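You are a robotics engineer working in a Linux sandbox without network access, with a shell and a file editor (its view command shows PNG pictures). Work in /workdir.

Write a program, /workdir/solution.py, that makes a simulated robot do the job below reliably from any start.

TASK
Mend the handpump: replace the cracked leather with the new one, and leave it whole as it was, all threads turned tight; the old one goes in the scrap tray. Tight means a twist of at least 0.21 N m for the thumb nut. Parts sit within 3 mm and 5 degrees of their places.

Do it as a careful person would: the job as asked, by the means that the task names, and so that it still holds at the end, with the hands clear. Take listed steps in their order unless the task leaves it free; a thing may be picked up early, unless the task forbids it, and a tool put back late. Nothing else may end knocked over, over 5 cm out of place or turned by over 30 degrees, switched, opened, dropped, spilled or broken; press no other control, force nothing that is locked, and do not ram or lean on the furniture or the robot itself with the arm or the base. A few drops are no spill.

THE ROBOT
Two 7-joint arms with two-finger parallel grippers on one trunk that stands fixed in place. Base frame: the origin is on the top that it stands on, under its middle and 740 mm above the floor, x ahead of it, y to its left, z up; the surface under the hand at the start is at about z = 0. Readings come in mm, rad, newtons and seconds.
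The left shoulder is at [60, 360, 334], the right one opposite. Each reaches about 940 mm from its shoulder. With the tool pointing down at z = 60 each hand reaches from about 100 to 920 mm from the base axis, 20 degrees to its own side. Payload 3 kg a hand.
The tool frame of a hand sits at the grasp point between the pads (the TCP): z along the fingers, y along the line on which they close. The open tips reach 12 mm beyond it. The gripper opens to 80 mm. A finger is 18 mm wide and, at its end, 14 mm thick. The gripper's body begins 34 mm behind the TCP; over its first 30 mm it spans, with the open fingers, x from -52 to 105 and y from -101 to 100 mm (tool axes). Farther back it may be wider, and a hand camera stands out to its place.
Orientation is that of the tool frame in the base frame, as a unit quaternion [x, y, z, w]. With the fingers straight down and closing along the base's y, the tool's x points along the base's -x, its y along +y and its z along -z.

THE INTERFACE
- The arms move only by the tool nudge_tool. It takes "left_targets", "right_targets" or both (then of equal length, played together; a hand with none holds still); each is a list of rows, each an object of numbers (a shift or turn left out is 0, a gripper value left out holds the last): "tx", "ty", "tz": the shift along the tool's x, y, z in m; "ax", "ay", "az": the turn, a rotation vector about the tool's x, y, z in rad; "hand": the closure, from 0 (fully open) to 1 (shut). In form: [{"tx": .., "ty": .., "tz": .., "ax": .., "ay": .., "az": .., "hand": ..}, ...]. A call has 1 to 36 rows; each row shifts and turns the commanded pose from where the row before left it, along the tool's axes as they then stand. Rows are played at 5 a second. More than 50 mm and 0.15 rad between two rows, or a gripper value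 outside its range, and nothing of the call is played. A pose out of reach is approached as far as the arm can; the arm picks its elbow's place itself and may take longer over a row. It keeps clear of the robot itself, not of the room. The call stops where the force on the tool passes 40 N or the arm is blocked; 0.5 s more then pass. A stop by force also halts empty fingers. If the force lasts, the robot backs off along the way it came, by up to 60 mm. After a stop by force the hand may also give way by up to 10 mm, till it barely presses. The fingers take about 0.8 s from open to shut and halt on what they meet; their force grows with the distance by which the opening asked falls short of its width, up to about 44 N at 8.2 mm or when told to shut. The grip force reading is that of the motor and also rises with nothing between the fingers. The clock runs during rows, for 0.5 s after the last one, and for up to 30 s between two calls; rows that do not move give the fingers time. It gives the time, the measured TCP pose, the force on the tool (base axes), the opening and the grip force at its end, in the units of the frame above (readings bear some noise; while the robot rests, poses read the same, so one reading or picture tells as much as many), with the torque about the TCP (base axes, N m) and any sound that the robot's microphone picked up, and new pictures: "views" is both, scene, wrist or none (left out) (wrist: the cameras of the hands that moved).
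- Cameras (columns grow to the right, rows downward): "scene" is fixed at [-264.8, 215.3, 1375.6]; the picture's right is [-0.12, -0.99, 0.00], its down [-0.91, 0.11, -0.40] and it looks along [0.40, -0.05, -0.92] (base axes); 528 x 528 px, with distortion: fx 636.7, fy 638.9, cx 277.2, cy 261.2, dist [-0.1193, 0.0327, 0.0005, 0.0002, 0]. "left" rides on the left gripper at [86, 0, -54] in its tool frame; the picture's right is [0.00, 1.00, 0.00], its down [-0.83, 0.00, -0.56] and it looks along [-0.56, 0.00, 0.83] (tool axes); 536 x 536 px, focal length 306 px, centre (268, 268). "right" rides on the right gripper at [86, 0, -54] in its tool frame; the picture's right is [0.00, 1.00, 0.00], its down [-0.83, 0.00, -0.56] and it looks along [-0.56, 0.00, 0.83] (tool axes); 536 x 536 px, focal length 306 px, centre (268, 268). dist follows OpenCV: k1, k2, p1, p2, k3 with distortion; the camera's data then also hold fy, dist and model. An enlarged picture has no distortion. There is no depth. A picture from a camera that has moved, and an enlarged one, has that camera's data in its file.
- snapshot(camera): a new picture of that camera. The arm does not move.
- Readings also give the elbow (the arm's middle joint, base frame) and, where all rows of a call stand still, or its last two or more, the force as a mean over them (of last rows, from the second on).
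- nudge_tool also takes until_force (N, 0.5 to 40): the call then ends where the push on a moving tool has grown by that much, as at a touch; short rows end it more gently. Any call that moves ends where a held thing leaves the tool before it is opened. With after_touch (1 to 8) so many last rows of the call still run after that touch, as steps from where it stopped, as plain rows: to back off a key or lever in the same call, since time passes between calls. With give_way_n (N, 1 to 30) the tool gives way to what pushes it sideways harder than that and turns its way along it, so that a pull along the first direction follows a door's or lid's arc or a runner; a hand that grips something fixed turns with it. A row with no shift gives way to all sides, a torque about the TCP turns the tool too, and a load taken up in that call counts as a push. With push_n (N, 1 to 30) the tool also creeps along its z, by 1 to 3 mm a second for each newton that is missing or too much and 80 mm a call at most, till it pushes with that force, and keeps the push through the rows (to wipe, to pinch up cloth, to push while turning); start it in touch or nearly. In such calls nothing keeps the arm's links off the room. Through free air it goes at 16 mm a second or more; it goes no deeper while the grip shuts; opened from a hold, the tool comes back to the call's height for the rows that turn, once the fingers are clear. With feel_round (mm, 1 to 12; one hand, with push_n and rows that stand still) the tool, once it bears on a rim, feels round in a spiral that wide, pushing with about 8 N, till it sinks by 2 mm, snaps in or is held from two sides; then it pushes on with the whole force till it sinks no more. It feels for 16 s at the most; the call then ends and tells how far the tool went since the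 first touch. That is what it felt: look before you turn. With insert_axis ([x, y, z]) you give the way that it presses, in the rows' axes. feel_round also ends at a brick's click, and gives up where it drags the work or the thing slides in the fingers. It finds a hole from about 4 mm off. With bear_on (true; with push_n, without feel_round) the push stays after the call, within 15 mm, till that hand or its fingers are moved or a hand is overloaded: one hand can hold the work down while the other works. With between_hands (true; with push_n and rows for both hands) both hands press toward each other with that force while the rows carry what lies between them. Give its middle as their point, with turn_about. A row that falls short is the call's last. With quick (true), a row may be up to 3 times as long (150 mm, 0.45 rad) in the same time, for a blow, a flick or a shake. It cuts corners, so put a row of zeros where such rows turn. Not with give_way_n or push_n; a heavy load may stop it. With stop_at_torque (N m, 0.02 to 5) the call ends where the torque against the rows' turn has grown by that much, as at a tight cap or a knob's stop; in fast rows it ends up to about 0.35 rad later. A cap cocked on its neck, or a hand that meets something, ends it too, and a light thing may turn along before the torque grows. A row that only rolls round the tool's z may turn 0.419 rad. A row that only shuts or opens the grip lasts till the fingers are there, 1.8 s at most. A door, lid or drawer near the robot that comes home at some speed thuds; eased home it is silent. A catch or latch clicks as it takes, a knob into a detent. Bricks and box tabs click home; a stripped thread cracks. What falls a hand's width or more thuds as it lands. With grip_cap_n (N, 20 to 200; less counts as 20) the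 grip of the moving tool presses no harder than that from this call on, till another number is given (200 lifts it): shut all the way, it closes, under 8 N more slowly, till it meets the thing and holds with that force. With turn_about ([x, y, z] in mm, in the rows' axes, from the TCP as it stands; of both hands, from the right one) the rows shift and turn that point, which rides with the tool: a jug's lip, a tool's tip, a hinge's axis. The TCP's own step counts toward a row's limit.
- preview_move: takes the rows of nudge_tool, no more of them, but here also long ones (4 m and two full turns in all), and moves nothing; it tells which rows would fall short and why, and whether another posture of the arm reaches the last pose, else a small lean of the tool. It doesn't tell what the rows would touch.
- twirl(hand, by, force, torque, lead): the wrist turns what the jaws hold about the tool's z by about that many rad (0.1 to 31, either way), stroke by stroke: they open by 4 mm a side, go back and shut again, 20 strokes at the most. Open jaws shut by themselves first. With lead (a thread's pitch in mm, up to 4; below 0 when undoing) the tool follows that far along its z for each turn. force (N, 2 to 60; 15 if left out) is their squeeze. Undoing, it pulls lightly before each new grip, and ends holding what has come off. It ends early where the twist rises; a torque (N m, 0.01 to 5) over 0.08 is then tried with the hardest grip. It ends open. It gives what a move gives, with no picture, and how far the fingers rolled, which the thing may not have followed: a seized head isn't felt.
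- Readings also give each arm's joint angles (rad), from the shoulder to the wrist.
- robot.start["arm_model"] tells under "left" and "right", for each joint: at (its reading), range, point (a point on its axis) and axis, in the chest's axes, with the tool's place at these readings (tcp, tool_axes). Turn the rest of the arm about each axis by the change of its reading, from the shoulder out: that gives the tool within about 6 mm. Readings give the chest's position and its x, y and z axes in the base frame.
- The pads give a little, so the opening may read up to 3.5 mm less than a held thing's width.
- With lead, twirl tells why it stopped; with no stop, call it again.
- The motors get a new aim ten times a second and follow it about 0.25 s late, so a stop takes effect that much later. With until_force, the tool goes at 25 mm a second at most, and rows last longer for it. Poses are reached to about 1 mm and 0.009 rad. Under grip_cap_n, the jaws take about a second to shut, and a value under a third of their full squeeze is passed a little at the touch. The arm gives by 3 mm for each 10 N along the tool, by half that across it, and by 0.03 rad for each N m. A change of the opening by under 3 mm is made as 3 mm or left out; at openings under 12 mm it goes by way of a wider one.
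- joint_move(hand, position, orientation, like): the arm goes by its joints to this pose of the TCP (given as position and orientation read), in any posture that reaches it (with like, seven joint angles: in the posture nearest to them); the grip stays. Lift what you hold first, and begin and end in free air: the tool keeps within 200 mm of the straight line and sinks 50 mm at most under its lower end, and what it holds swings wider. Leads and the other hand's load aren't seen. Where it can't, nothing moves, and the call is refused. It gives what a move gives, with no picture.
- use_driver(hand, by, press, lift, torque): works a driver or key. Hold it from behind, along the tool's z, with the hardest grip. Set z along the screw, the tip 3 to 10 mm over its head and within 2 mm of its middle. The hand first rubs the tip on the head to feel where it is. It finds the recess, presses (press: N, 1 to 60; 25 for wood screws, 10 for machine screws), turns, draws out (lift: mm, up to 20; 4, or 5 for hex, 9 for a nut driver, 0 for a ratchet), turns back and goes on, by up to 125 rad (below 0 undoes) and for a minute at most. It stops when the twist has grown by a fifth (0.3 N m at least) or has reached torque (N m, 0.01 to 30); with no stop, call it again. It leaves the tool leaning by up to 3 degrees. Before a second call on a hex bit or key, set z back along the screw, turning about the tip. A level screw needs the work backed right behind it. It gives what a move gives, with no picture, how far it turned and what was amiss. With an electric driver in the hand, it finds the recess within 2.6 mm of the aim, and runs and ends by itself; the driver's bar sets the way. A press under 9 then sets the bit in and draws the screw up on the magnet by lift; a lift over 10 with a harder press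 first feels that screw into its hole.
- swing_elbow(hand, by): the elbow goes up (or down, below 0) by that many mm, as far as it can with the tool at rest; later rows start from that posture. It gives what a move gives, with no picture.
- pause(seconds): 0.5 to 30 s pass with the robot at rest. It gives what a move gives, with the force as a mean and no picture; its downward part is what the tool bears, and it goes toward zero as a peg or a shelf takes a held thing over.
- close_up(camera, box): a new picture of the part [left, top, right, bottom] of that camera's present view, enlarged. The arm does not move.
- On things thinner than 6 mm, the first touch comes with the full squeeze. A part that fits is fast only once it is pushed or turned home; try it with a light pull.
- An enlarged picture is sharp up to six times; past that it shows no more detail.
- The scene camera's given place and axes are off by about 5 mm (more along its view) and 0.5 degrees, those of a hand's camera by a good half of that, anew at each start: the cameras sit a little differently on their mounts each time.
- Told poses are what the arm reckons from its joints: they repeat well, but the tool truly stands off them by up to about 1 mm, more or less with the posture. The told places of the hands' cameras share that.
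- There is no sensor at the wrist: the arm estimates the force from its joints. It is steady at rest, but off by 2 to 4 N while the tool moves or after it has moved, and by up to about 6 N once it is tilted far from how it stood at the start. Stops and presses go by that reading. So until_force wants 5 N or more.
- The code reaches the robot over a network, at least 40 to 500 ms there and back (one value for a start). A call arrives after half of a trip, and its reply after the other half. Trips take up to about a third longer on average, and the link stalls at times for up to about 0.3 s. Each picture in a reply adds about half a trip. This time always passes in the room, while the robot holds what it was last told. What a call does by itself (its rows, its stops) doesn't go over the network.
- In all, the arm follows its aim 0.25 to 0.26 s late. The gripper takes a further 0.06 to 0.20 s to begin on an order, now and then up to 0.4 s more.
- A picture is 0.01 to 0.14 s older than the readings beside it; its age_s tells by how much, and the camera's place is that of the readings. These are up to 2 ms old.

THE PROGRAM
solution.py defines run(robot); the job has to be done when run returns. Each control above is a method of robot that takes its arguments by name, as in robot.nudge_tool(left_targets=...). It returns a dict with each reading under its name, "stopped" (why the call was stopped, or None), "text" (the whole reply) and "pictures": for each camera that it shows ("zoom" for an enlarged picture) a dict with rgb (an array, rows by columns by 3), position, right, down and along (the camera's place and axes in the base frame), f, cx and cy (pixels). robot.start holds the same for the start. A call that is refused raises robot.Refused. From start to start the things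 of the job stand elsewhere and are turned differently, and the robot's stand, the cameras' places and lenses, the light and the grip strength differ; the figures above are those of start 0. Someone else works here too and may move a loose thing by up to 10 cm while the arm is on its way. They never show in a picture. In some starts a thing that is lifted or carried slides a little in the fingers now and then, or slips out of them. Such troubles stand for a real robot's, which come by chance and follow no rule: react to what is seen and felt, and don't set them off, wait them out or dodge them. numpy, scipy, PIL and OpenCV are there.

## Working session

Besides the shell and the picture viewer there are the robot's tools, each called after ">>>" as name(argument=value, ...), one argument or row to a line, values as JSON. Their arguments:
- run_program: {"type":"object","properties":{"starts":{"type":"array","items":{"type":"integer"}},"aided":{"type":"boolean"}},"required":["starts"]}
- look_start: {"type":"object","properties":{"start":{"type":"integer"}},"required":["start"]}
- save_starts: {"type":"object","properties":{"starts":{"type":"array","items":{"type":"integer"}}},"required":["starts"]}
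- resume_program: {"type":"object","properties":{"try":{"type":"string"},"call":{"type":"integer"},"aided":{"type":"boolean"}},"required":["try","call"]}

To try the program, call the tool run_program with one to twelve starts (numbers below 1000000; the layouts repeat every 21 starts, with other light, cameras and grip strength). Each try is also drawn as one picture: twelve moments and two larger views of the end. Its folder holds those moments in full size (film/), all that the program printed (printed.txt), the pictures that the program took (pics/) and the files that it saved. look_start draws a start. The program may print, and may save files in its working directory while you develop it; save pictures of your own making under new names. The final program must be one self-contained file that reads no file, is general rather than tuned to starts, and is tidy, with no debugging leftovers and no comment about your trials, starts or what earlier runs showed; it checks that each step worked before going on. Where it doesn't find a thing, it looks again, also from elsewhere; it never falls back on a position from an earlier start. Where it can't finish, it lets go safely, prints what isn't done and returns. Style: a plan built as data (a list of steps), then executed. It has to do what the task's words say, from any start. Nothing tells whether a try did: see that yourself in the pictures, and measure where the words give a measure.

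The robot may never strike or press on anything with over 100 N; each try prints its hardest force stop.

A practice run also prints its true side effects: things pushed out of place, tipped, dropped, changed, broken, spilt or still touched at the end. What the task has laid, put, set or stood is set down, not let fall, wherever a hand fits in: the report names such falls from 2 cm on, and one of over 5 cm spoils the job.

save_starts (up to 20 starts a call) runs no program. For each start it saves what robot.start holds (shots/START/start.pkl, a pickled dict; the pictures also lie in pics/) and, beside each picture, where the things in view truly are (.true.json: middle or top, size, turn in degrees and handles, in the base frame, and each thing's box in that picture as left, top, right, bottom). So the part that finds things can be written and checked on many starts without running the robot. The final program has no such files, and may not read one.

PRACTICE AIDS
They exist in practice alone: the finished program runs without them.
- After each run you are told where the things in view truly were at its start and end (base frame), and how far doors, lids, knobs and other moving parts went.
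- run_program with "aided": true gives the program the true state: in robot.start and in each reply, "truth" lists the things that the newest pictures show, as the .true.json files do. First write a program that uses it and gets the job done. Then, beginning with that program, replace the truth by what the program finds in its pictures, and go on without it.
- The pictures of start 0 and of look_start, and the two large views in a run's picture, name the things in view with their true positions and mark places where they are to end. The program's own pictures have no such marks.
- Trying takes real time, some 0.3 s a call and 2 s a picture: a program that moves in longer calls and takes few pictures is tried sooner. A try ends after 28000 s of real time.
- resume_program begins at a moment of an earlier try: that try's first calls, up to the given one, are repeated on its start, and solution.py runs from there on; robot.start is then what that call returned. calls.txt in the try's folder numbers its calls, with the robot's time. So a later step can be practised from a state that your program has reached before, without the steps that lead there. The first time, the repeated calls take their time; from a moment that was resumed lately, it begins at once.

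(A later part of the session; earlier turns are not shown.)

View /workdir/dev/m0.png

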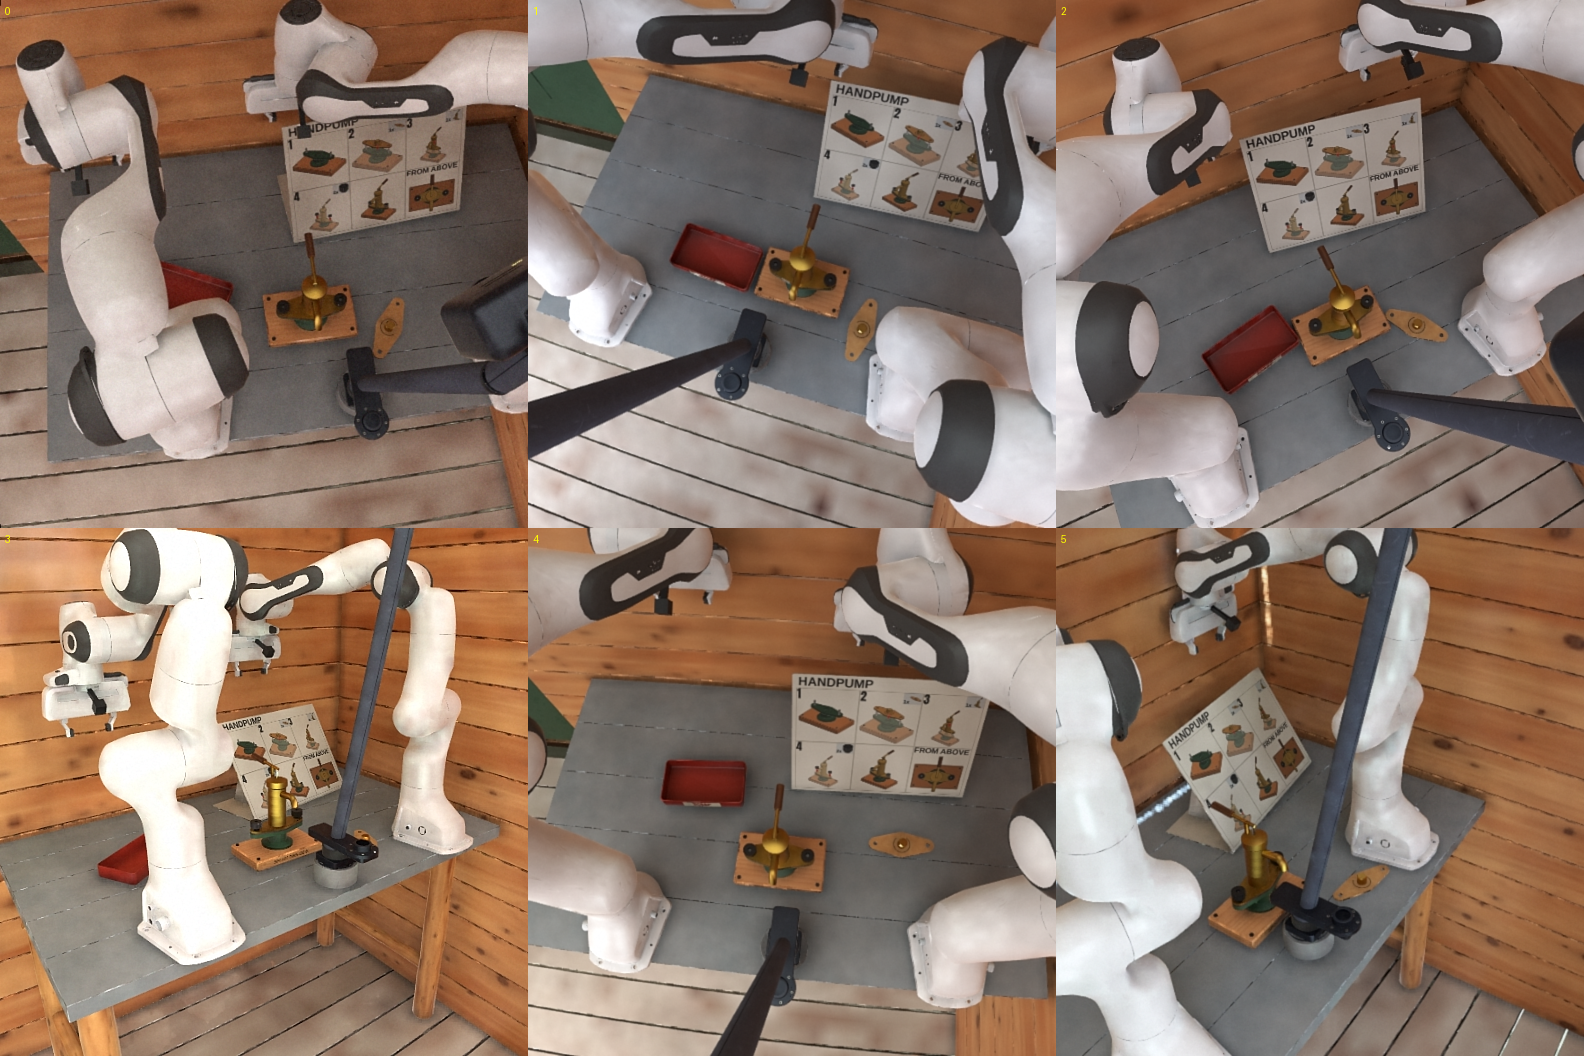

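View /workdir/dev/m2.png

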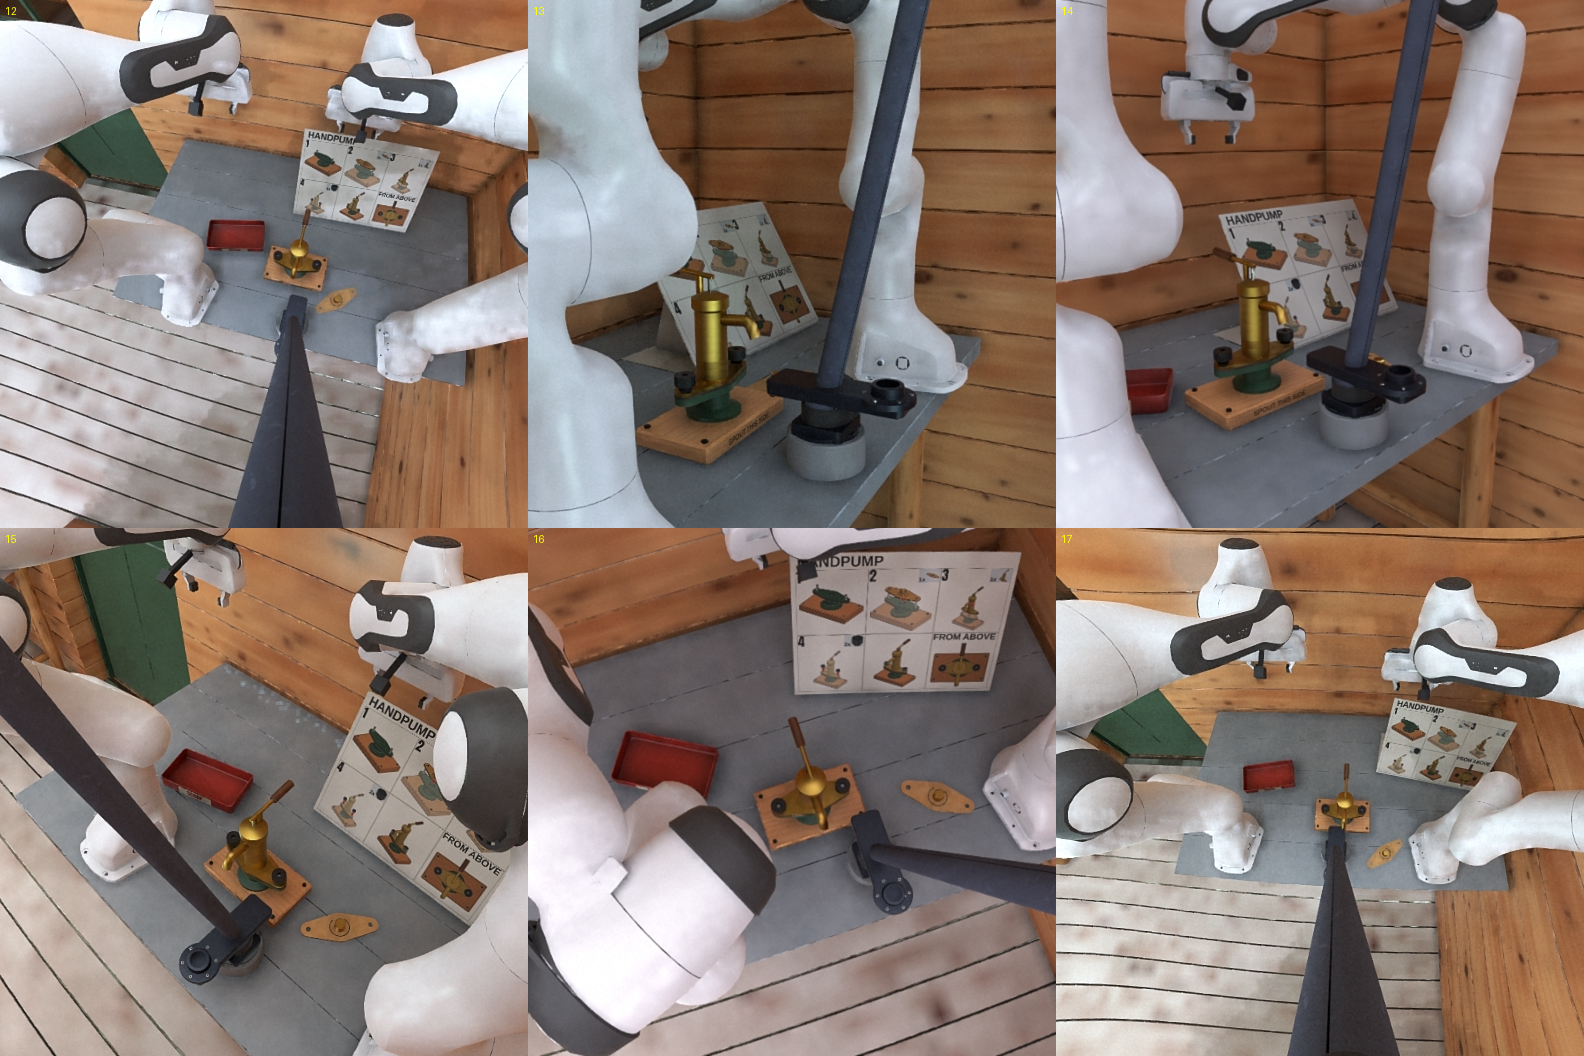

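```bash
cd /workdir; cat > solution.py <<'E'
import numpy as np
def run(robot):
    for t in robot.start['truth']: print(t)
    tr={t['name']:t for t in robot.start['truth']}
    import cv2
    p=robot.start['pictures']['scene']
    def proj(X):
        d=np.array(X)-p['position']; z=d@p['along']; x=d@p['right']/z; y=d@p['down']/z
        r=x*x+y*y; k=1+p['dist'][0]*r+p['dist'][1]*r*r
        return p['cx']+p['f']*x*k,p['cy']+p['fy']*y*k,p['f']/z
    for X,s in [(tr['brass pump']['centre'],130),(tr['pump leaflet']['centre'],230),(np.array(robot.start['left_position'])+[0,0,60],140),(tr['new leather']['centre'],90)]:
        u,v,k=proj(X); h=s*k
        try:
            r=robot.close_up(camera='scene',box=[int(max(0,u-h)),int(max(0,v-h)),int(min(528,u+h)),int(min(528,v+h))])
            print(r['text'])
        except Exception as e: print(e)
E
```

```text
(no output)
```

>>> run_program(
  starts=[14,16],
  aided=true,
)

```text
start 14: the program ran to its end; ended at 1 s after 4 calls; force stops 0; side effects: none; picture: runs/003_start14/film.png
truly, at the start (base frame, mm): new leather middle [116.0, -194.0, 11.0], turned 147.0 degrees; brass pump middle [197.0, 30.0, 156.0], turned -90.0 degrees; thumb nut middle [186.0, 92.0, 89.0], turned -90.0 degrees; thumb nut middle [186.0, -32.0, 89.0], turned -90.0 degrees; cracked leather middle [186.0, 30.0, 81.0], turned -90.0 degrees; scrap top [339.0, 215.0, 4.0], turned -125.0 degrees; scrap tray middle [339.0, 215.0, 16.0], turned -125.0 degrees; pump leaflet middle [404.0, -298.0, 133.0], turned -87.0 degrees
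truly, at the end (base frame, mm): new leather middle [116.0, -194.0, 11.0], turned 147.0 degrees; brass pump middle [197.0, 30.0, 156.0], turned -90.0 degrees; thumb nut middle [186.0, 92.0, 89.0], turned -90.0 degrees; thumb nut middle [186.0, -32.0, 89.0], turned -90.0 degrees; cracked leather middle [186.0, 30.0, 81.0], turned -90.0 degrees; scrap top [339.0, 215.0, 4.0], turned -125.0 degrees; scrap tray middle [339.0, 215.0, 16.0], turned -125.0 degrees; pump leaflet middle [404.0, -298.0, 133.0], turned -87.0 degrees
{'name': 'new leather', 'centre': [116.0, -194.0, 11.0], 'size': [155.0, 60.0, 22.0], 'yaw': 147.0, 'tilt': 0, 'foot_top_z': [0.0, 22.0]}
{'name': 'brass pump', 'centre': [197.0, 30.0, 156.0], 'size': [155.0, 180.0, 164.0], 'yaw': -90.0, 'tilt': 0, 'foot_top_z': [74.0, 238.0]}
{'name': 'thumb nut', 'centre': [186.0, 92.0, 89.0], 'size': [28.0, 27.0, 21.0], 'yaw': -90.0, 'tilt': 0, 'foot_top_z': [79.0, 100.0]}
{'name': 'thumb nut', 'centre': [186.0, -32.0, 89.0], 'size': [28.0, 27.0, 21.0], 'yaw': -90.0, 'tilt': 0, 'foot_top_z': [79.0, 100.0]}
{'name': 'cracked leather', 'centre': [186.0, 30.0, 81.0], 'size': [155.0, 60.0, 22.0], 'yaw': -90.0, 'tilt': 0, 'foot_top_z': [70.0, 92.0]}
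{'name': 'scrap', 'top': [339.0, 215.0, 4.0], 'size': [194.0, 104.0], 'yaw': -125.0}
{'name': 'scrap tray', 'centre': [339.0, 215.0, 16.0], 'size': [200.0, 110.0, 32.0], 'yaw': -125.0, 'tilt': 0, 'foot_top_z': [0.0, 32.0]}
{'name': 'pump leaflet', 'centre': [404.0, -298.0, 133.0], 'size': [420.0, 193.0, 265.0], 'yaw': -87.0, 'tilt': 0, 'foot_top_z': [0.0, 265.0]}
3.14 times; it has an f, cx and cy of its own
2.56 times; it has an f, cx and cy of its own
2.98 times; it has an f, cx and cy of its own
5.19 times; it has an f, cx and cy of its own

start 16: the program ran to its end; ended at 1 s after 4 calls; force stops 0; side effects: none; picture: runs/003_start16/film.png
truly, at the start (base frame, mm): new leather middle [78.0, -171.0, 11.0], turned -126.0 degrees; brass pump middle [147.0, 80.0, 156.0], turned -90.0 degrees; thumb nut middle [136.0, 142.0, 89.0], turned -90.0 degrees; thumb nut middle [136.0, 18.0, 89.0], turned -90.0 degrees; cracked leather middle [136.0, 80.0, 81.0], turned -90.0 degrees; scrap top [308.0, 334.0, 4.0], turned -120.0 degrees; pump leaflet middle [414.0, -194.0, 133.0], turned -107.0 degrees; scrap tray middle [308.0, 334.0, 16.0], turned -120.0 degrees
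truly, at the end (base frame, mm): new leather middle [78.0, -171.0, 11.0], turned -126.0 degrees; brass pump middle [147.0, 80.0, 156.0], turned -90.0 degrees; thumb nut middle [136.0, 142.0, 89.0], turned -90.0 degrees; thumb nut middle [136.0, 18.0, 89.0], turned -90.0 degrees; cracked leather middle [136.0, 80.0, 81.0], turned -90.0 degrees; scrap top [308.0, 334.0, 4.0], turned -120.0 degrees; pump leaflet middle [414.0, -194.0, 133.0], turned -107.0 degrees; scrap tray middle [308.0, 334.0, 16.0], turned -120.0 degrees
{'name': 'new leather', 'centre': [78.0, -171.0, 11.0], 'size': [155.0, 60.0, 22.0], 'yaw': -126.0, 'tilt': 0, 'foot_top_z': [0.0, 22.0]}
{'name': 'brass pump', 'centre': [147.0, 80.0, 156.0], 'size': [155.0, 180.0, 164.0], 'yaw': -90.0, 'tilt': 0, 'foot_top_z': [74.0, 238.0]}
{'name': 'thumb nut', 'centre': [136.0, 142.0, 89.0], 'size': [28.0, 27.0, 21.0], 'yaw': -90.0, 'tilt': 0, 'foot_top_z': [79.0, 100.0]}
{'name': 'thumb nut', 'centre': [136.0, 18.0, 89.0], 'size': [28.0, 27.0, 21.0], 'yaw': -90.0, 'tilt': 0, 'foot_top_z': [79.0, 100.0]}
{'name': 'cracked leather', 'centre': [136.0, 80.0, 81.0], 'size': [155.0, 60.0, 22.0], 'yaw': -90.0, 'tilt': 0, 'foot_top_z': [70.0, 92.0]}
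{'name': 'scrap', 'top': [308.0, 334.0, 4.0], 'size': [194.0, 104.0], 'yaw': -120.0}
{'name': 'pump leaflet', 'centre': [414.0, -194.0, 133.0], 'size': [420.0, 193.0, 265.0], 'yaw': -107.0, 'tilt': 0, 'foot_top_z': [0.0, 265.0]}
{'name': 'scrap tray', 'centre': [308.0, 334.0, 16.0], 'size': [200.0, 110.0, 32.0], 'yaw': -120.0, 'tilt': 0, 'foot_top_z': [0.0, 32.0]}
3.53 times; it has an f, cx and cy of its own
2.15 times; it has an f, cx and cy of its own
2.52 times; it has an f, cx and cy of its own
5.73 times; it has an f, cx and cy of its own
```

```bash
cd /workdir; ls runs/003_start14 runs/003_start14/pics; cat runs/003_start14/calls.txt; cat runs/003_start14/pics/001*.json; cat > dev/mont.py <<'E'
import sys
from PIL import Image, ImageDraw
out=sys.argv[1]; cols=int(sys.argv[2]); S=int(sys.argv[3]); fs=sys.argv[4:]
rows=(len(fs)+cols-1)//cols
im=Image.new('RGB',(cols*S,rows*S))
for i,f in enumerate(fs):
    a=Image.open(f).convert('RGB'); k=S/max(a.size); a=a.resize((int(a.size[0]*k),int(a.size[1]*k)),Image.LANCZOS)
    ImageDraw.Draw(a).text((3,3),'/'.join(f.split('/')[-3:]).replace('/pics',''),fill=(255,255,0))
    im.paste(a,((i%cols)*S,(i//cols)*S))
im.save(out,quality=90)
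E
python3 dev/mont.py dev/v.jpg 2 700 runs/003_start14/pics/001*.png runs/003_start14/pics/003*.png runs/003_start16/pics/002*.png runs/003_start16/pics/004*.png; file runs/003_start14/pics/*.png
```

```text
runs/003_start14:
calls.txt
film
film.png
pics
printed.txt
solution.py

runs/003_start14/pics:
000_left.json
000_left.png
000_right.json
000_right.png
000_scene.json
000_scene.png
001_zoom.json
001_zoom.png
002_zoom.json
002_zoom.png
003_zoom.json
003_zoom.png
004_zoom.json
004_zoom.png
1 0.1 s close_up
2 0.2 s close_up
3 0.4 s close_up
4 0.5 s close_up
{"position": [-474.3, 521.6, 405.0], "right": [-0.7091, -0.7051, 0.0], "down": [-0.1434, 0.1442, -0.9791], "along": [0.6904, -0.6942, -0.2034], "f": 1711.1, "cx": 528.5, "cy": 109.7, "age_s": 0.051}bash: file: command not found
```

View /workdir/dev/v.jpg

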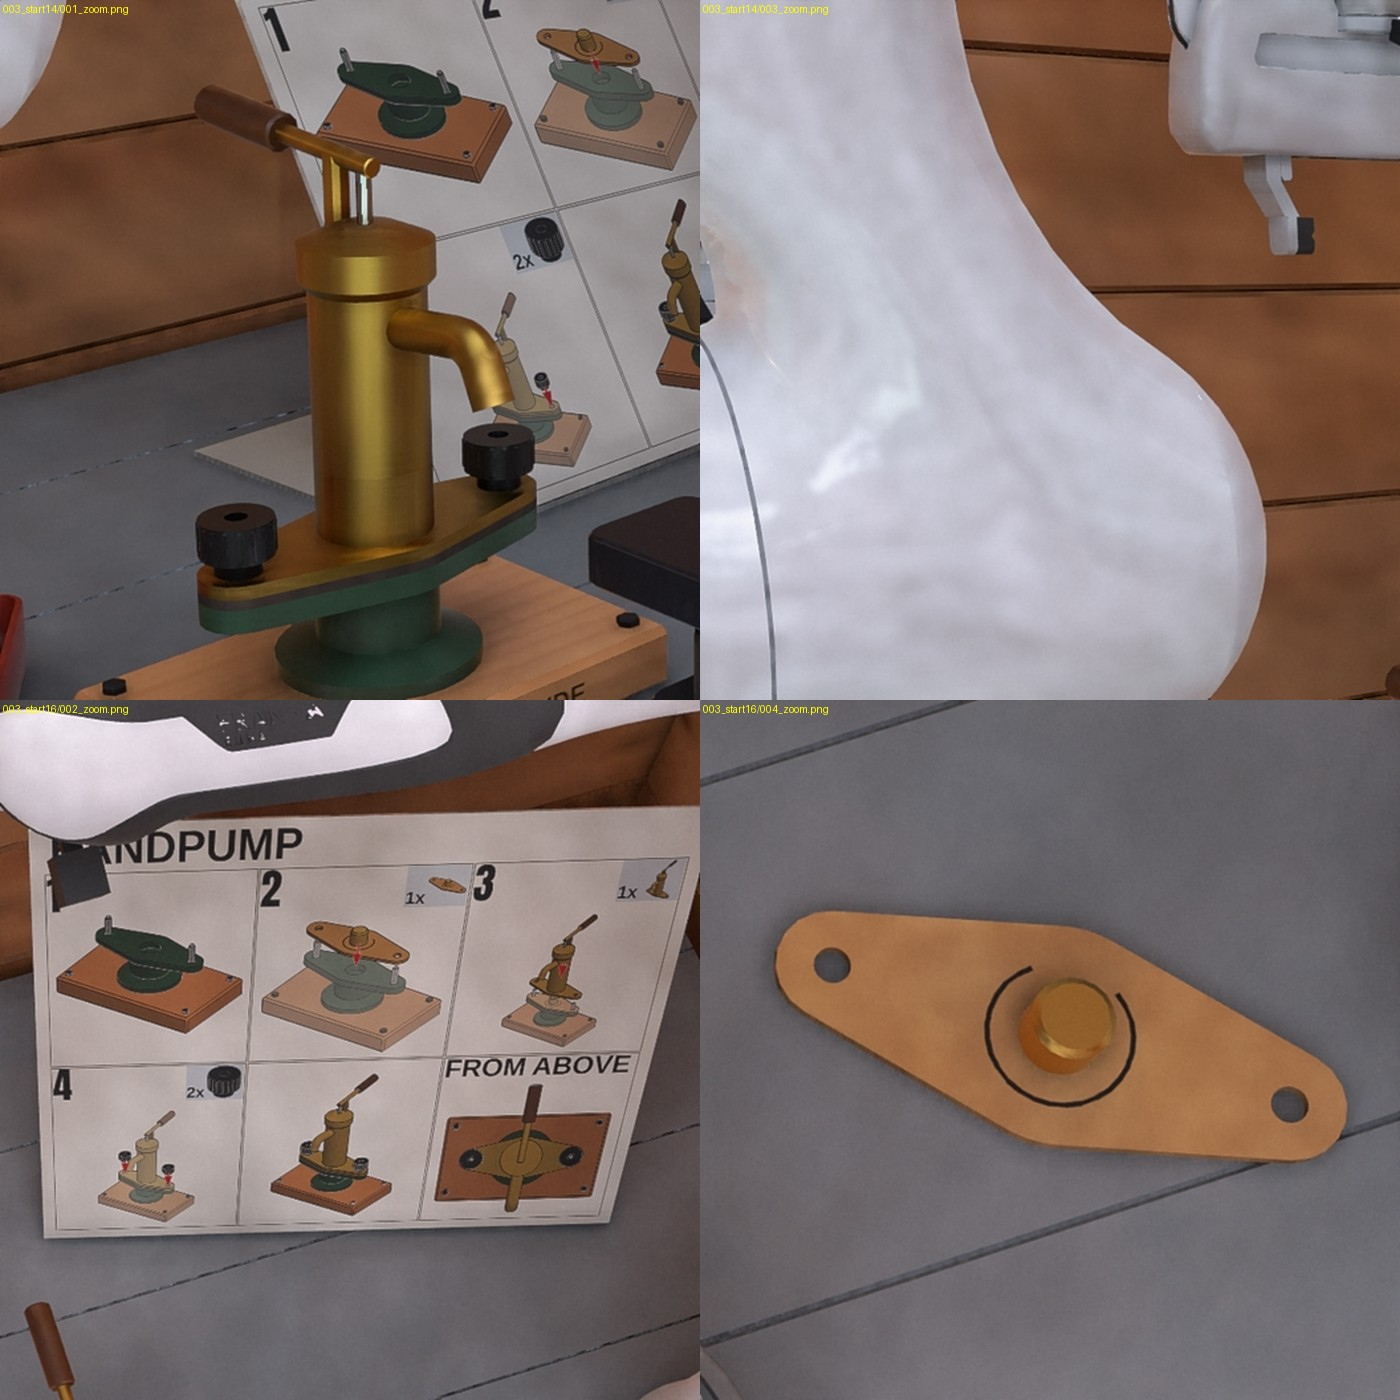

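```bash
cd /workdir
cat > dev/lib0.py <<'E'
import numpy as np, cv2, pickle
from scipy.spatial.transform import Rotation as Rot
np.set_printoptions(precision=2,suppress=True,linewidth=200)
def frame(az,tilt=0):
    """tool x points to azimuth az (deg); wrist leans toward az by tilt"""
    return (Rot.from_euler('z',az,degrees=True)*Rot.from_euler('y',tilt,degrees=True)).as_matrix()@np.diag([1.,-1,-1])
class Arm:
    def __init__(s,robot,side):
        s.r=robot; s.side=side; s.last=robot.start; s.sync()
    def sync(s):
        s.p=s.mp.copy(); s.R=s.mR.copy()
    @property
    def mp(s): return np.array(s.last[s.side+'_position'],float)
    @property
    def mR(s): return Rot.from_quat(s.last[s.side+'_orientation']).as_matrix()
    def g(s,k): return np.array(s.last[s.side+'_'+k])
    def rows(s,way,step=40,turn=0.14):
        p,R=s.p,s.R; out=[]
        for w in way:
            p1=p if w[0] is None else np.array(w[0],float); R1=R if w[1] is None else w[1]
            rv=Rot.from_matrix(R.T@R1).as_rotvec()
            n=max(1,int(np.ceil(max(np.linalg.norm(p1-p)/step,np.linalg.norm(rv)/turn)-1e-6)))
            for i in range(n):
                Ri=R@Rot.from_rotvec(rv*i/n).as_matrix(); t=Ri.T@(p1-p)/n/1000
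                row=dict(zip(['tx','ty','tz','ax','ay','az'],map(float,[*t,*(rv/n)])))
                if len(w)>2 and w[2] is not None: row['hand']=float(np.clip(1-w[2]/80,0,1))
                out.append(row)
            p,R=p1,R1
        return out,p,R
    def go(s,way,step=40,turn=0.14,tag='',**kw):
        rows,p,R=s.rows(way,step,turn)
        for i in range(0,len(rows),36):
            s.last=s.r.nudge_tool(**{s.side+'_targets':rows[i:i+36]},**kw)
            if s.last['stopped']: break
        s.p,s.R=p,R
        if tag is not None: s.show(tag)
        if s.last['stopped']: s.sync()
        return s.last
    def show(s,tag=''):
        extra=[l for l in s.last['text'].split('\n') if not l.startswith(('left_','right_','chest','time'))]
        print(tag,s.side[0],'t',s.last['time'],'p',s.mp,'err',s.mp-s.p,'rerr',np.degrees(Rot.from_matrix(s.mR@s.R.T).as_rotvec()),'az %.1f'%np.degrees(np.arctan2(s.mR[0,1],-s.mR[1,1])),'F',s.g('wrist_force'),'T',s.g('wrist_torque'),'w',s.g('gripper_width'),s.g('grasp_force'),s.last['stopped'],extra)
E
cat > dev/exp1.py <<'E'
def run(robot):
    L=Arm(robot,'left'); R=Arm(robot,'right')
    n=np.array([186.,92,0])
    L.go([([300,200,350],frame(130)),(n+[0,0,330],frame(90))],views='both',tag='over'); print(L.g('joint angles'))
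    L.go([(n+[0,25,250],frame(90),44)],views='both',tag='over2')
    rows,_,_=L.rows([(n+[0,25,96],None),(n+[0,0,96],None)],1000)
    print(robot.preview_move(left_targets=rows))
    L.go([(n+[0,25,96],None)],step=10,until_force=8,views='both',tag='down'); print(L.g('joint angles'))
    L.go([(n+[0,0,96],None)],step=2,until_force=6,views='both',tag='in')
    robot.close_up(camera='scene',box=[90,200,290,400])
    L.go([(n+[0,-25,96],None)],step=1,until_force=6,views='both',tag='in more')
    L.go([(n+[0,0,96],None)],step=4,tag='back')
    L.go([(None,frame(140))],turn=0.025,stop_at_torque=0.3,views='both',tag='ccw')
    L.go([(n+[0,0,96],frame(90))],tag='back')
    L.go([(None,frame(40))],turn=0.025,stop_at_torque=0.3,views='both',tag='cw')
    L.go([(n+[0,0,96],frame(90))],tag='back')
E
cat dev/lib0.py dev/exp1.py > solution.py
```

```text
(no output)
```

>>> run_program(
  starts=[14],
  aided=true,
)

```text
start 14: the program ran to its end; ended at 21 s after 12 calls; force stops 0; side effects: rp body is still touched; picture: runs/004_start14/film.png
truly, at the start (base frame, mm): new leather middle [116.0, -194.0, 11.0], turned 147.0 degrees; brass pump middle [197.0, 30.0, 156.0], turned -90.0 degrees; thumb nut middle [186.0, 92.0, 89.0], turned -90.0 degrees; thumb nut middle [186.0, -32.0, 89.0], turned -90.0 degrees; cracked leather middle [186.0, 30.0, 81.0], turned -90.0 degrees; scrap top [339.0, 215.0, 4.0], turned -125.0 degrees; scrap tray middle [339.0, 215.0, 16.0], turned -125.0 degrees; pump leaflet middle [404.0, -298.0, 133.0], turned -87.0 degrees
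truly, at the end (base frame, mm): new leather middle [116.0, -194.0, 11.0], turned 147.0 degrees; brass pump middle [197.0, 30.0, 156.0], turned -90.0 degrees; thumb nut middle [186.0, 92.0, 89.0], turned -90.0 degrees; thumb nut middle [186.0, -32.0, 89.0], turned -90.0 degrees; cracked leather middle [186.0, 30.0, 81.0], turned -90.0 degrees; scrap top [339.0, 215.0, 4.0], turned -125.0 degrees; scrap tray middle [339.0, 215.0, 16.0], turned -125.0 degrees; pump leaflet middle [404.0, -298.0, 133.0], turned -87.0 degrees
 F [ 0.4  1.9 -0.7] T [0.03 0.2  0.05] w 44.0 0.0 stopped in row 10 (left hand): the force on the tool changed by as much as was asked; the commanded pose now lies on the row's line, as far along as the tool got ["left joints allow a turn about the tool's z of: [2.618, -3.316]", "stopped in row 10 (left hand): the force on the tool changed by as much as was asked; the commanded pose now lies on the row's line, as far along as the tool got"]
in more l t 15.4 p [186.  105.   94.7] err [ 0.  38.  -1.3] rerr [ 0.08  0.08 -0.  ] az 90.2 F [ 1.6  0.3 -3.8] T [0.26 0.33 0.1 ] w 44.0 0.0 stopped in row 4 (left hand): the force on the tool changed by as much as was asked; the commanded pose now lies on the row's line, as far along as the tool got ["left joints allow a turn about the tool's z of: [2.618, -3.316]", "stopped in row 4 (left hand): the force on the tool changed by as much as was asked; the commanded pose now lies on the row's line, as far along as the tool got"]
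back l t 16.9 p [185.8  99.7  92.6] err [-0.2  7.7 -3.4] rerr [-0.57 -0.08  0.  ] az 90.2 F [  0.8  26.1 -11.6] T [-0.84  0.05  0.06] w 44.0 0.0 None ["left joints allow a turn about the tool's z of: [2.967, -3.316]"]
ccw l t 18.1 p [183.9 101.1  91.4] err [-2.1  9.1 -4.6] rerr [ -1.21  -0.56 -47.57] az 92.4 F [-0.6  8.4 -2.3] T [-0.13 -0.03 -0.04] w 44.0 0.1 stopped in row 4 (left hand): the torque grew by the amount asked; the commanded pose is now the measured one ["left joints allow a turn about the tool's z of: [2.793, -3.316]", 'stopped in row 4 (left hand): the torque grew by the amount asked; the commanded pose is now the measured one']
back l t 18.9 p [185.9  98.4  92.5] err [-0.1  6.4 -3.5] rerr [-0.24  0.08  0.  ] az 90.0 F [  0.7  24.7 -14. ] T [-0.27  0.   -0.04] w 44.0 0.0 None ["left joints allow a turn about the tool's z of: [2.967, -3.316]"]
cw l t 20.2 p [187.8 101.3  91.7] err [ 1.8  9.3 -4.3] rerr [-0.54  0.81 48.05] az 88.1 F [ 1.8  8.9 -2.6] T [ 0.06 -0.01  0.05] w 44.0 0.1 stopped in row 4 (left hand): the torque grew by the amount asked; the commanded pose is now the measured one ["left joints allow a turn about the tool's z of: [2.793, -3.491]", 'stopped in row 4 (left hand): the torque grew by the amount asked; the commanded pose is now the measured one']
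back l t 21.1 p [186.1  98.9  92.7] err [ 0.1  6.9 -3.3] rerr [-0.08  0.08  0.16] az 90.2 F [  6.8  25.5 -14. ] T [-0.3   0.29  0.27] w 44.0 0.0 None ["left joints allow a turn about the tool's z of: [2.967, -3.316]"]
```

```bash
cd /workdir; cut -c1-420 runs/004_start14/printed.txt | head -12; ls runs/004_start14/pics | grep png | tr '\n' ' '; cd runs/004_start14/pics; python3 /workdir/dev/mont.py /workdir/dev/v.jpg 2 600 001_left.png 002_left.png $(ls *zoom.png) 004_left.png
```

```text
over l t 3.0 p [185.9  93.  329.3] err [-0.1  1.  -0.7] rerr [ 0.08 -0.08 -0.16] az 89.8 F [ 1.  -0.3 -1.2] T [0.17 0.29 0.01] w 80.1 0.1 None ["left joints allow a turn about the tool's z of: [4.189, -3.491]"]
[ 0.83 -0.87  0.27  2.79  0.22  1.2  -0.64]
over2 l t 4.3 p [185.6 117.  248.9] err [-0.4  0.  -1.1] rerr [-0.08  0.08 -0.08] az 89.9 F [-0.1 -1.4  0.2] T [0.16 0.03 0.1 ] w 44.0 0.2 None ["left joints allow a turn about the tool's z of: [4.014, -3.491]"]
{'stopped': None, 'text': 'every row is in reach', 'every row is in reach': '', 'truth': [{'name': 'new leather', 'centre': [116.0, -194.0, 11.0], 'size': [155.0, 60.0, 22.0], 'yaw': 147.0, 'tilt': 0, 'foot_top_z': [0.0, 22.0]}, {'name': 'brass pump', 'centre': [197.0, 30.0, 156.0], 'size': [155.0, 180.0, 164.0], 'yaw': -90.0, 'tilt': 0, 'foot_top_z': [74.0, 238.0]}, {'name': 'thumb nut', 'centre': [186.0, 92.0, 89.0
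down l t 11.2 p [185.4 117.1  95.8] err [-0.6  0.1 -0.2] rerr [-0.16  0.   -0.08] az 89.9 F [ 0.6 -0.1 -0.4] T [0.1  0.02 0.  ] w 44.0 0.1 None ["left joints allow a turn about the tool's z of: [2.443, -3.316]"]
[ 0.04 -0.55  1.45  3.    1.23  0.58 -1.28]
in l t 13.8 p [186.3 105.   94.8] err [ 0.3 13.  -1.2] rerr [-0.57  0.08  0.16] az 90.2 F [ 0.4  1.9 -0.7] T [0.03 0.2  0.05] w 44.0 0.0 stopped in row 10 (left hand): the force on the tool changed by as much as was asked; the commanded pose now lies on the row's line, as far along as the tool got ["left joints allow a turn about the tool's z of: [2.618, -3.316]", "stopped in row 10 (left hand): the force on the tool
in more l t 15.4 p [186.  105.   94.7] err [ 0.  38.  -1.3] rerr [ 0.08  0.08 -0.  ] az 90.2 F [ 1.6  0.3 -3.8] T [0.26 0.33 0.1 ] w 44.0 0.0 stopped in row 4 (left hand): the force on the tool changed by as much as was asked; the commanded pose now lies on the row's line, as far along as the tool got ["left joints allow a turn about the tool's z of: [2.618, -3.316]", "stopped in row 4 (left hand): the force on the t
back l t 16.9 p [185.8  99.7  92.6] err [-0.2  7.7 -3.4] rerr [-0.57 -0.08  0.  ] az 90.2 F [  0.8  26.1 -11.6] T [-0.84  0.05  0.06] w 44.0 0.0 None ["left joints allow a turn about the tool's z of: [2.967, -3.316]"]
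ccw l t 18.1 p [183.9 101.1  91.4] err [-2.1  9.1 -4.6] rerr [ -1.21  -0.56 -47.57] az 92.4 F [-0.6  8.4 -2.3] T [-0.13 -0.03 -0.04] w 44.0 0.1 stopped in row 4 (left hand): the torque grew by the amount asked; the commanded pose is now the measured one ["left joints allow a turn about the tool's z of: [2.793, -3.316]", 'stopped in row 4 (left hand): the torque grew by the amount asked; the commanded pose is now the 
back l t 18.9 p [185.9  98.4  92.5] err [-0.1  6.4 -3.5] rerr [-0.24  0.08  0.  ] az 90.0 F [  0.7  24.7 -14. ] T [-0.27  0.   -0.04] w 44.0 0.0 None ["left joints allow a turn about the tool's z of: [2.967, -3.316]"]
cw l t 20.2 p [187.8 101.3  91.7] err [ 1.8  9.3 -4.3] rerr [-0.54  0.81 48.05] az 88.1 F [ 1.8  8.9 -2.6] T [ 0.06 -0.01  0.05] w 44.0 0.1 stopped in row 4 (left hand): the torque grew by the amount asked; the commanded pose is now the measured one ["left joints allow a turn about the tool's z of: [2.793, -3.491]", 'stopped in row 4 (left hand): the torque grew by the amount asked; the commanded pose is now the meas
000_left.png 000_right.png 000_scene.png 001_left.png 001_scene.png 002_left.png 002_scene.png 004_left.png 004_scene.png 005_left.png 005_scene.png 006_zoom.png 007_left.png 007_scene.png 009_left.png 009_scene.png 011_left.png 011_scene.png 
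```

View /workdir/dev/v.jpg

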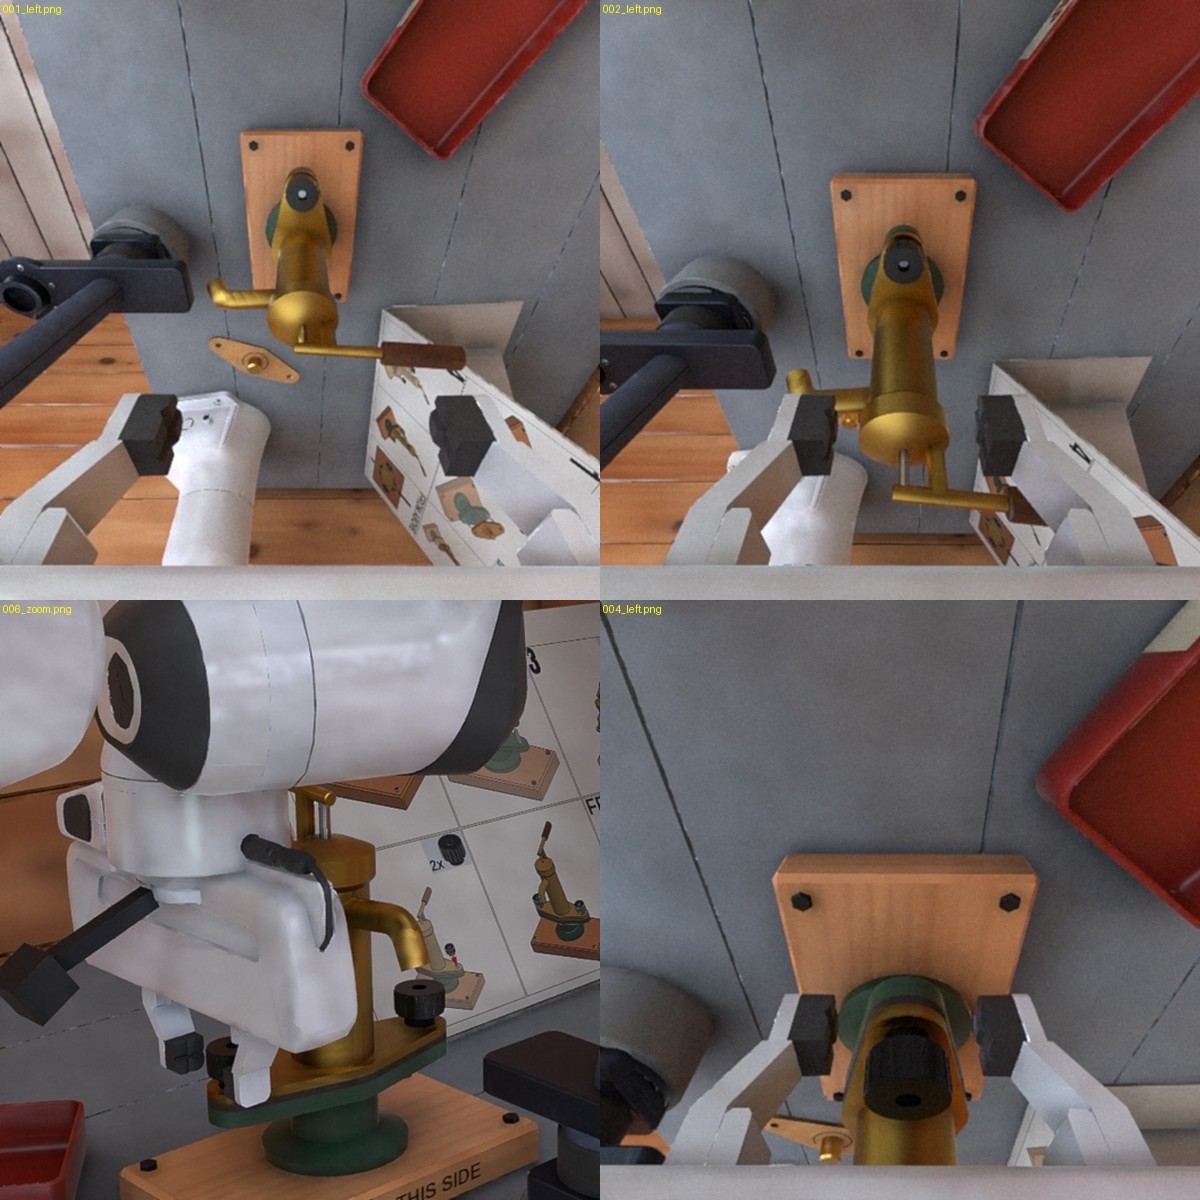

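```bash
cd /workdir
sed -i "s/,s.last\['stopped'\],extra)/,(s.last['stopped'] or '')[:75],[e for e in extra if not e.startswith(('stopped','left joints','right joints'))])/" dev/lib0.py
cat > dev/exp2.py <<'E'
def run(robot):
    R=Arm(robot,'right')
    n=np.array([186.,18,0])
    R.go([([400,0,380],frame(200)),(n+[0,-60,380],frame(270),44)],tag=None)
    def probe(dx,z,tilt,az=270):
        F=frame(az,tilt)
        R.go([(n+[dx,-40,z],F),(n+[dx,-20,z],F)],step=20,tag=None)
        R.go([(n+[dx,40,z],F)],step=2,until_force=6,tag=None)
        p=R.mp
        R.go([(R.p+[0,2.5,0],None),(None,None),(None,None)],tag=None)
        print('dx',dx,'z',z,'tilt',tilt,'az',az,'TCP to pump axis %.1f'%(80-p[1]),'F',R.g('wrist_force'),'T',R.g('wrist_torque'),R.g('joint angles'))
        R.go([(n+[dx,-40,z],F)],step=20,tag=None)
    for z in (115,135,148): probe(0,z,0)
    for dx in (-60,-30,30,60,90): probe(dx,115,0)
    for t in (10,20,30,45): probe(0,118,t)
    R.go([(None,None)],views='both')
E
cat dev/lib0.py dev/exp2.py > solution.py
```

```text
(no output)
```

>>> run_program(
  starts=[0],
  aided=true,
)

```text
start 0: the program ran to its end; ended at 100 s after 50 calls; force stops 0; side effects: none; picture: runs/005_start0/film.png
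truly, at the start (base frame, mm): new leather middle [138.0, -95.0, 11.0], turned 149.0 degrees; brass pump middle [197.0, 80.0, 156.0], turned -90.0 degrees; thumb nut middle [186.0, 142.0, 89.0], turned -90.0 degrees; thumb nut middle [186.0, 18.0, 89.0], turned -90.0 degrees; cracked leather middle [186.0, 80.0, 81.0], turned -90.0 degrees; scrap top [272.0, 355.0, 4.0], turned -116.0 degrees; pump leaflet middle [488.0, -112.0, 133.0], turned -85.0 degrees; scrap tray middle [272.0, 355.0, 16.0], turned -116.0 degrees
truly, at the end (base frame, mm): new leather middle [138.0, -95.0, 11.0], turned 149.0 degrees; brass pump middle [196.0, 80.0, 156.0], turned -91.0 degrees; thumb nut middle [186.0, 142.0, 89.0], turned -90.0 degrees; thumb nut middle [186.0, 18.0, 89.0], turned -90.0 degrees; cracked leather middle [186.0, 80.0, 81.0], turned -90.0 degrees; scrap top [272.0, 355.0, 4.0], turned -116.0 degrees; pump leaflet middle [488.0, -112.0, 133.0], turned -85.0 degrees; scrap tray middle [272.0, 355.0, 16.0], turned -116.0 degrees
dx 0 z 115 tilt 0 az 270 TCP to pump axis 77.8 F [-0.6 -7.1  1.7] T [0.32 0.02 0.01] [-0.29 -0.09  1.59  2.77  0.28  0.37 -0.54]
dx 0 z 135 tilt 0 az 270 TCP to pump axis 78.0 F [ 2.4 -4.7 -1.3] T [-0.01  0.09 -0.05] [ 0.05 -0.21  1.28  2.76  0.45  0.48 -0.65]
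dx 0 z 148 tilt 0 az 270 TCP to pump axis 74.4 F [ 0.2 -1.4  2.2] T [-0.1   0.19 -0.13] [ 0.13 -0.26  1.21  2.75  0.48  0.53 -0.67]
dx -60 z 115 tilt 0 az 270 TCP to pump axis 59.8 F [-1.2 -3.2 -0.7] T [-0.13  0.14  0.09] [-0.17 -0.12  1.65  2.76  0.32  0.38 -0.4 ]
dx -30 z 115 tilt 0 az 270 TCP to pump axis 73.7 F [-1.4 -6.8  0.4] T [0.31 0.02 0.09] [-0.02 -0.06  1.38  2.79  0.2   0.36 -0.4 ]
dx 30 z 115 tilt 0 az 270 TCP to pump axis 73.2 F [ 1.3 -5.2 -1.4] T [0.14 0.23 0.  ] [-0.07  0.08  1.19  2.73 -0.2   0.39 -0.26]
dx 60 z 115 tilt 0 az 270 TCP to pump axis 51.8 F [-0.6 -5.8 -0.8] T [0.33 0.2  0.01] [ 0.    0.22  1.04  2.62 -0.44  0.44 -0.13]
dx 90 z 115 tilt 0 az 270 TCP to pump axis 52.9 F [-1.1 -4.  -0.3] T [0.32 0.01 0.32] [-0.01  0.26  1.    2.57 -0.49  0.47 -0.15]
dx 0 z 118 tilt 10 az 270 TCP to pump axis 67.7 F [ 1.2 -6.4 -1. ] T [0.16 0.08 0.19] [-0.04 -0.01  1.34  2.83  0.38  0.15 -0.64]
dx 0 z 118 tilt 20 az 270 TCP to pump axis 58.1 F [ -1.7 -12.1  -3.9] T [0.44 0.01 0.17] [ 0.43  0.11  1.01  2.74  1.33 -0.05 -1.48]
dx 0 z 118 tilt 30 az 270 TCP to pump axis 47.4 F [-0.3 -7.5 -0.4] T [0.27 0.1  0.11] [ 0.51  0.17  0.82  2.54  2.46  0.04 -2.74]
dx 0 z 118 tilt 45 az 270 TCP to pump axis 30.1 F [ 0.  -5.7  1.5] T [0.06 0.18 0.09] [ 0.3   0.15  0.93  2.62  2.68  0.35 -3.05]
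 r t 99.5 p [185.8 -21.7 118.5] err [-0.2  0.3  0.5] rerr [-0.1   0.3  -0.31] az -90.3 F [1.5 0.  1.4] T [-0.4   0.42  0.16] w 44.1 0.1  []
```

```bash
cd /workdir
cat > dev/exp3.py <<'E'
def run(robot):
    R=Arm(robot,'right')
    n=np.array([186.,18,96.5])
    a0,a1,t=262,312,30
    R.go([([400,0,380],frame(200)),(n+[0,-60,280],frame(270),40)],tag=None)
    R.go([(n+[0,-30,60],frame(a0,t))],views='wrist'); print(R.g('joint angles'))
    R.go([(n,frame(a0,t))],step=10,until_force=8,views='wrist')
    for i in range(45):
        R.go([(None,None,0)],tag='shut' if i<3 else None)
        if i<2:
            for a in np.linspace(a0,a1,6)[1:]: R.go([(None,frame(a,t))],turn=0.05,tag='turn')
        else:
            R.go([(None,frame(a,t)) for a in np.linspace(a0,a1,8)[1:]],tag='turn')
        z0=R.mp[2]
        r=R.go([(R.p+[0,0,3],None),(None,None),(None,None)],tag=None,views='wrist' if i%4==0 else 'none')
        print(i,'pull dz %.1f'%(R.mp[2]-z0),R.g('wrist_force'),R.g('joint angles'),[(x['centre'],x['yaw'],x['tilt']) for x in r.get('truth',[]) if x['name']=='thumb nut' and x['centre'][1]<50])
        if R.mp[2]-z0>2.2 and R.g('wrist_force')[2]>-4:
            R.go([(R.p+[0,0,8],None)],step=2,until_force=8,tag='lift')
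            if not R.last['stopped']: break
        n[2]=z0
        R.go([(n,None),(None,None,40)]+[(None,frame(a,t)) for a in np.linspace(a1,a0,8)[1:]],tag=None)
    R.go([(R.p+[0,0,20],None)],step=4,until_force=8,tag='lift',views='both')
    print(R.last['truth'])
    robot.close_up(camera='right',box=[168,280,368,480])
E
cat dev/lib0.py dev/exp3.py > solution.py
```

```text
(no output)
```

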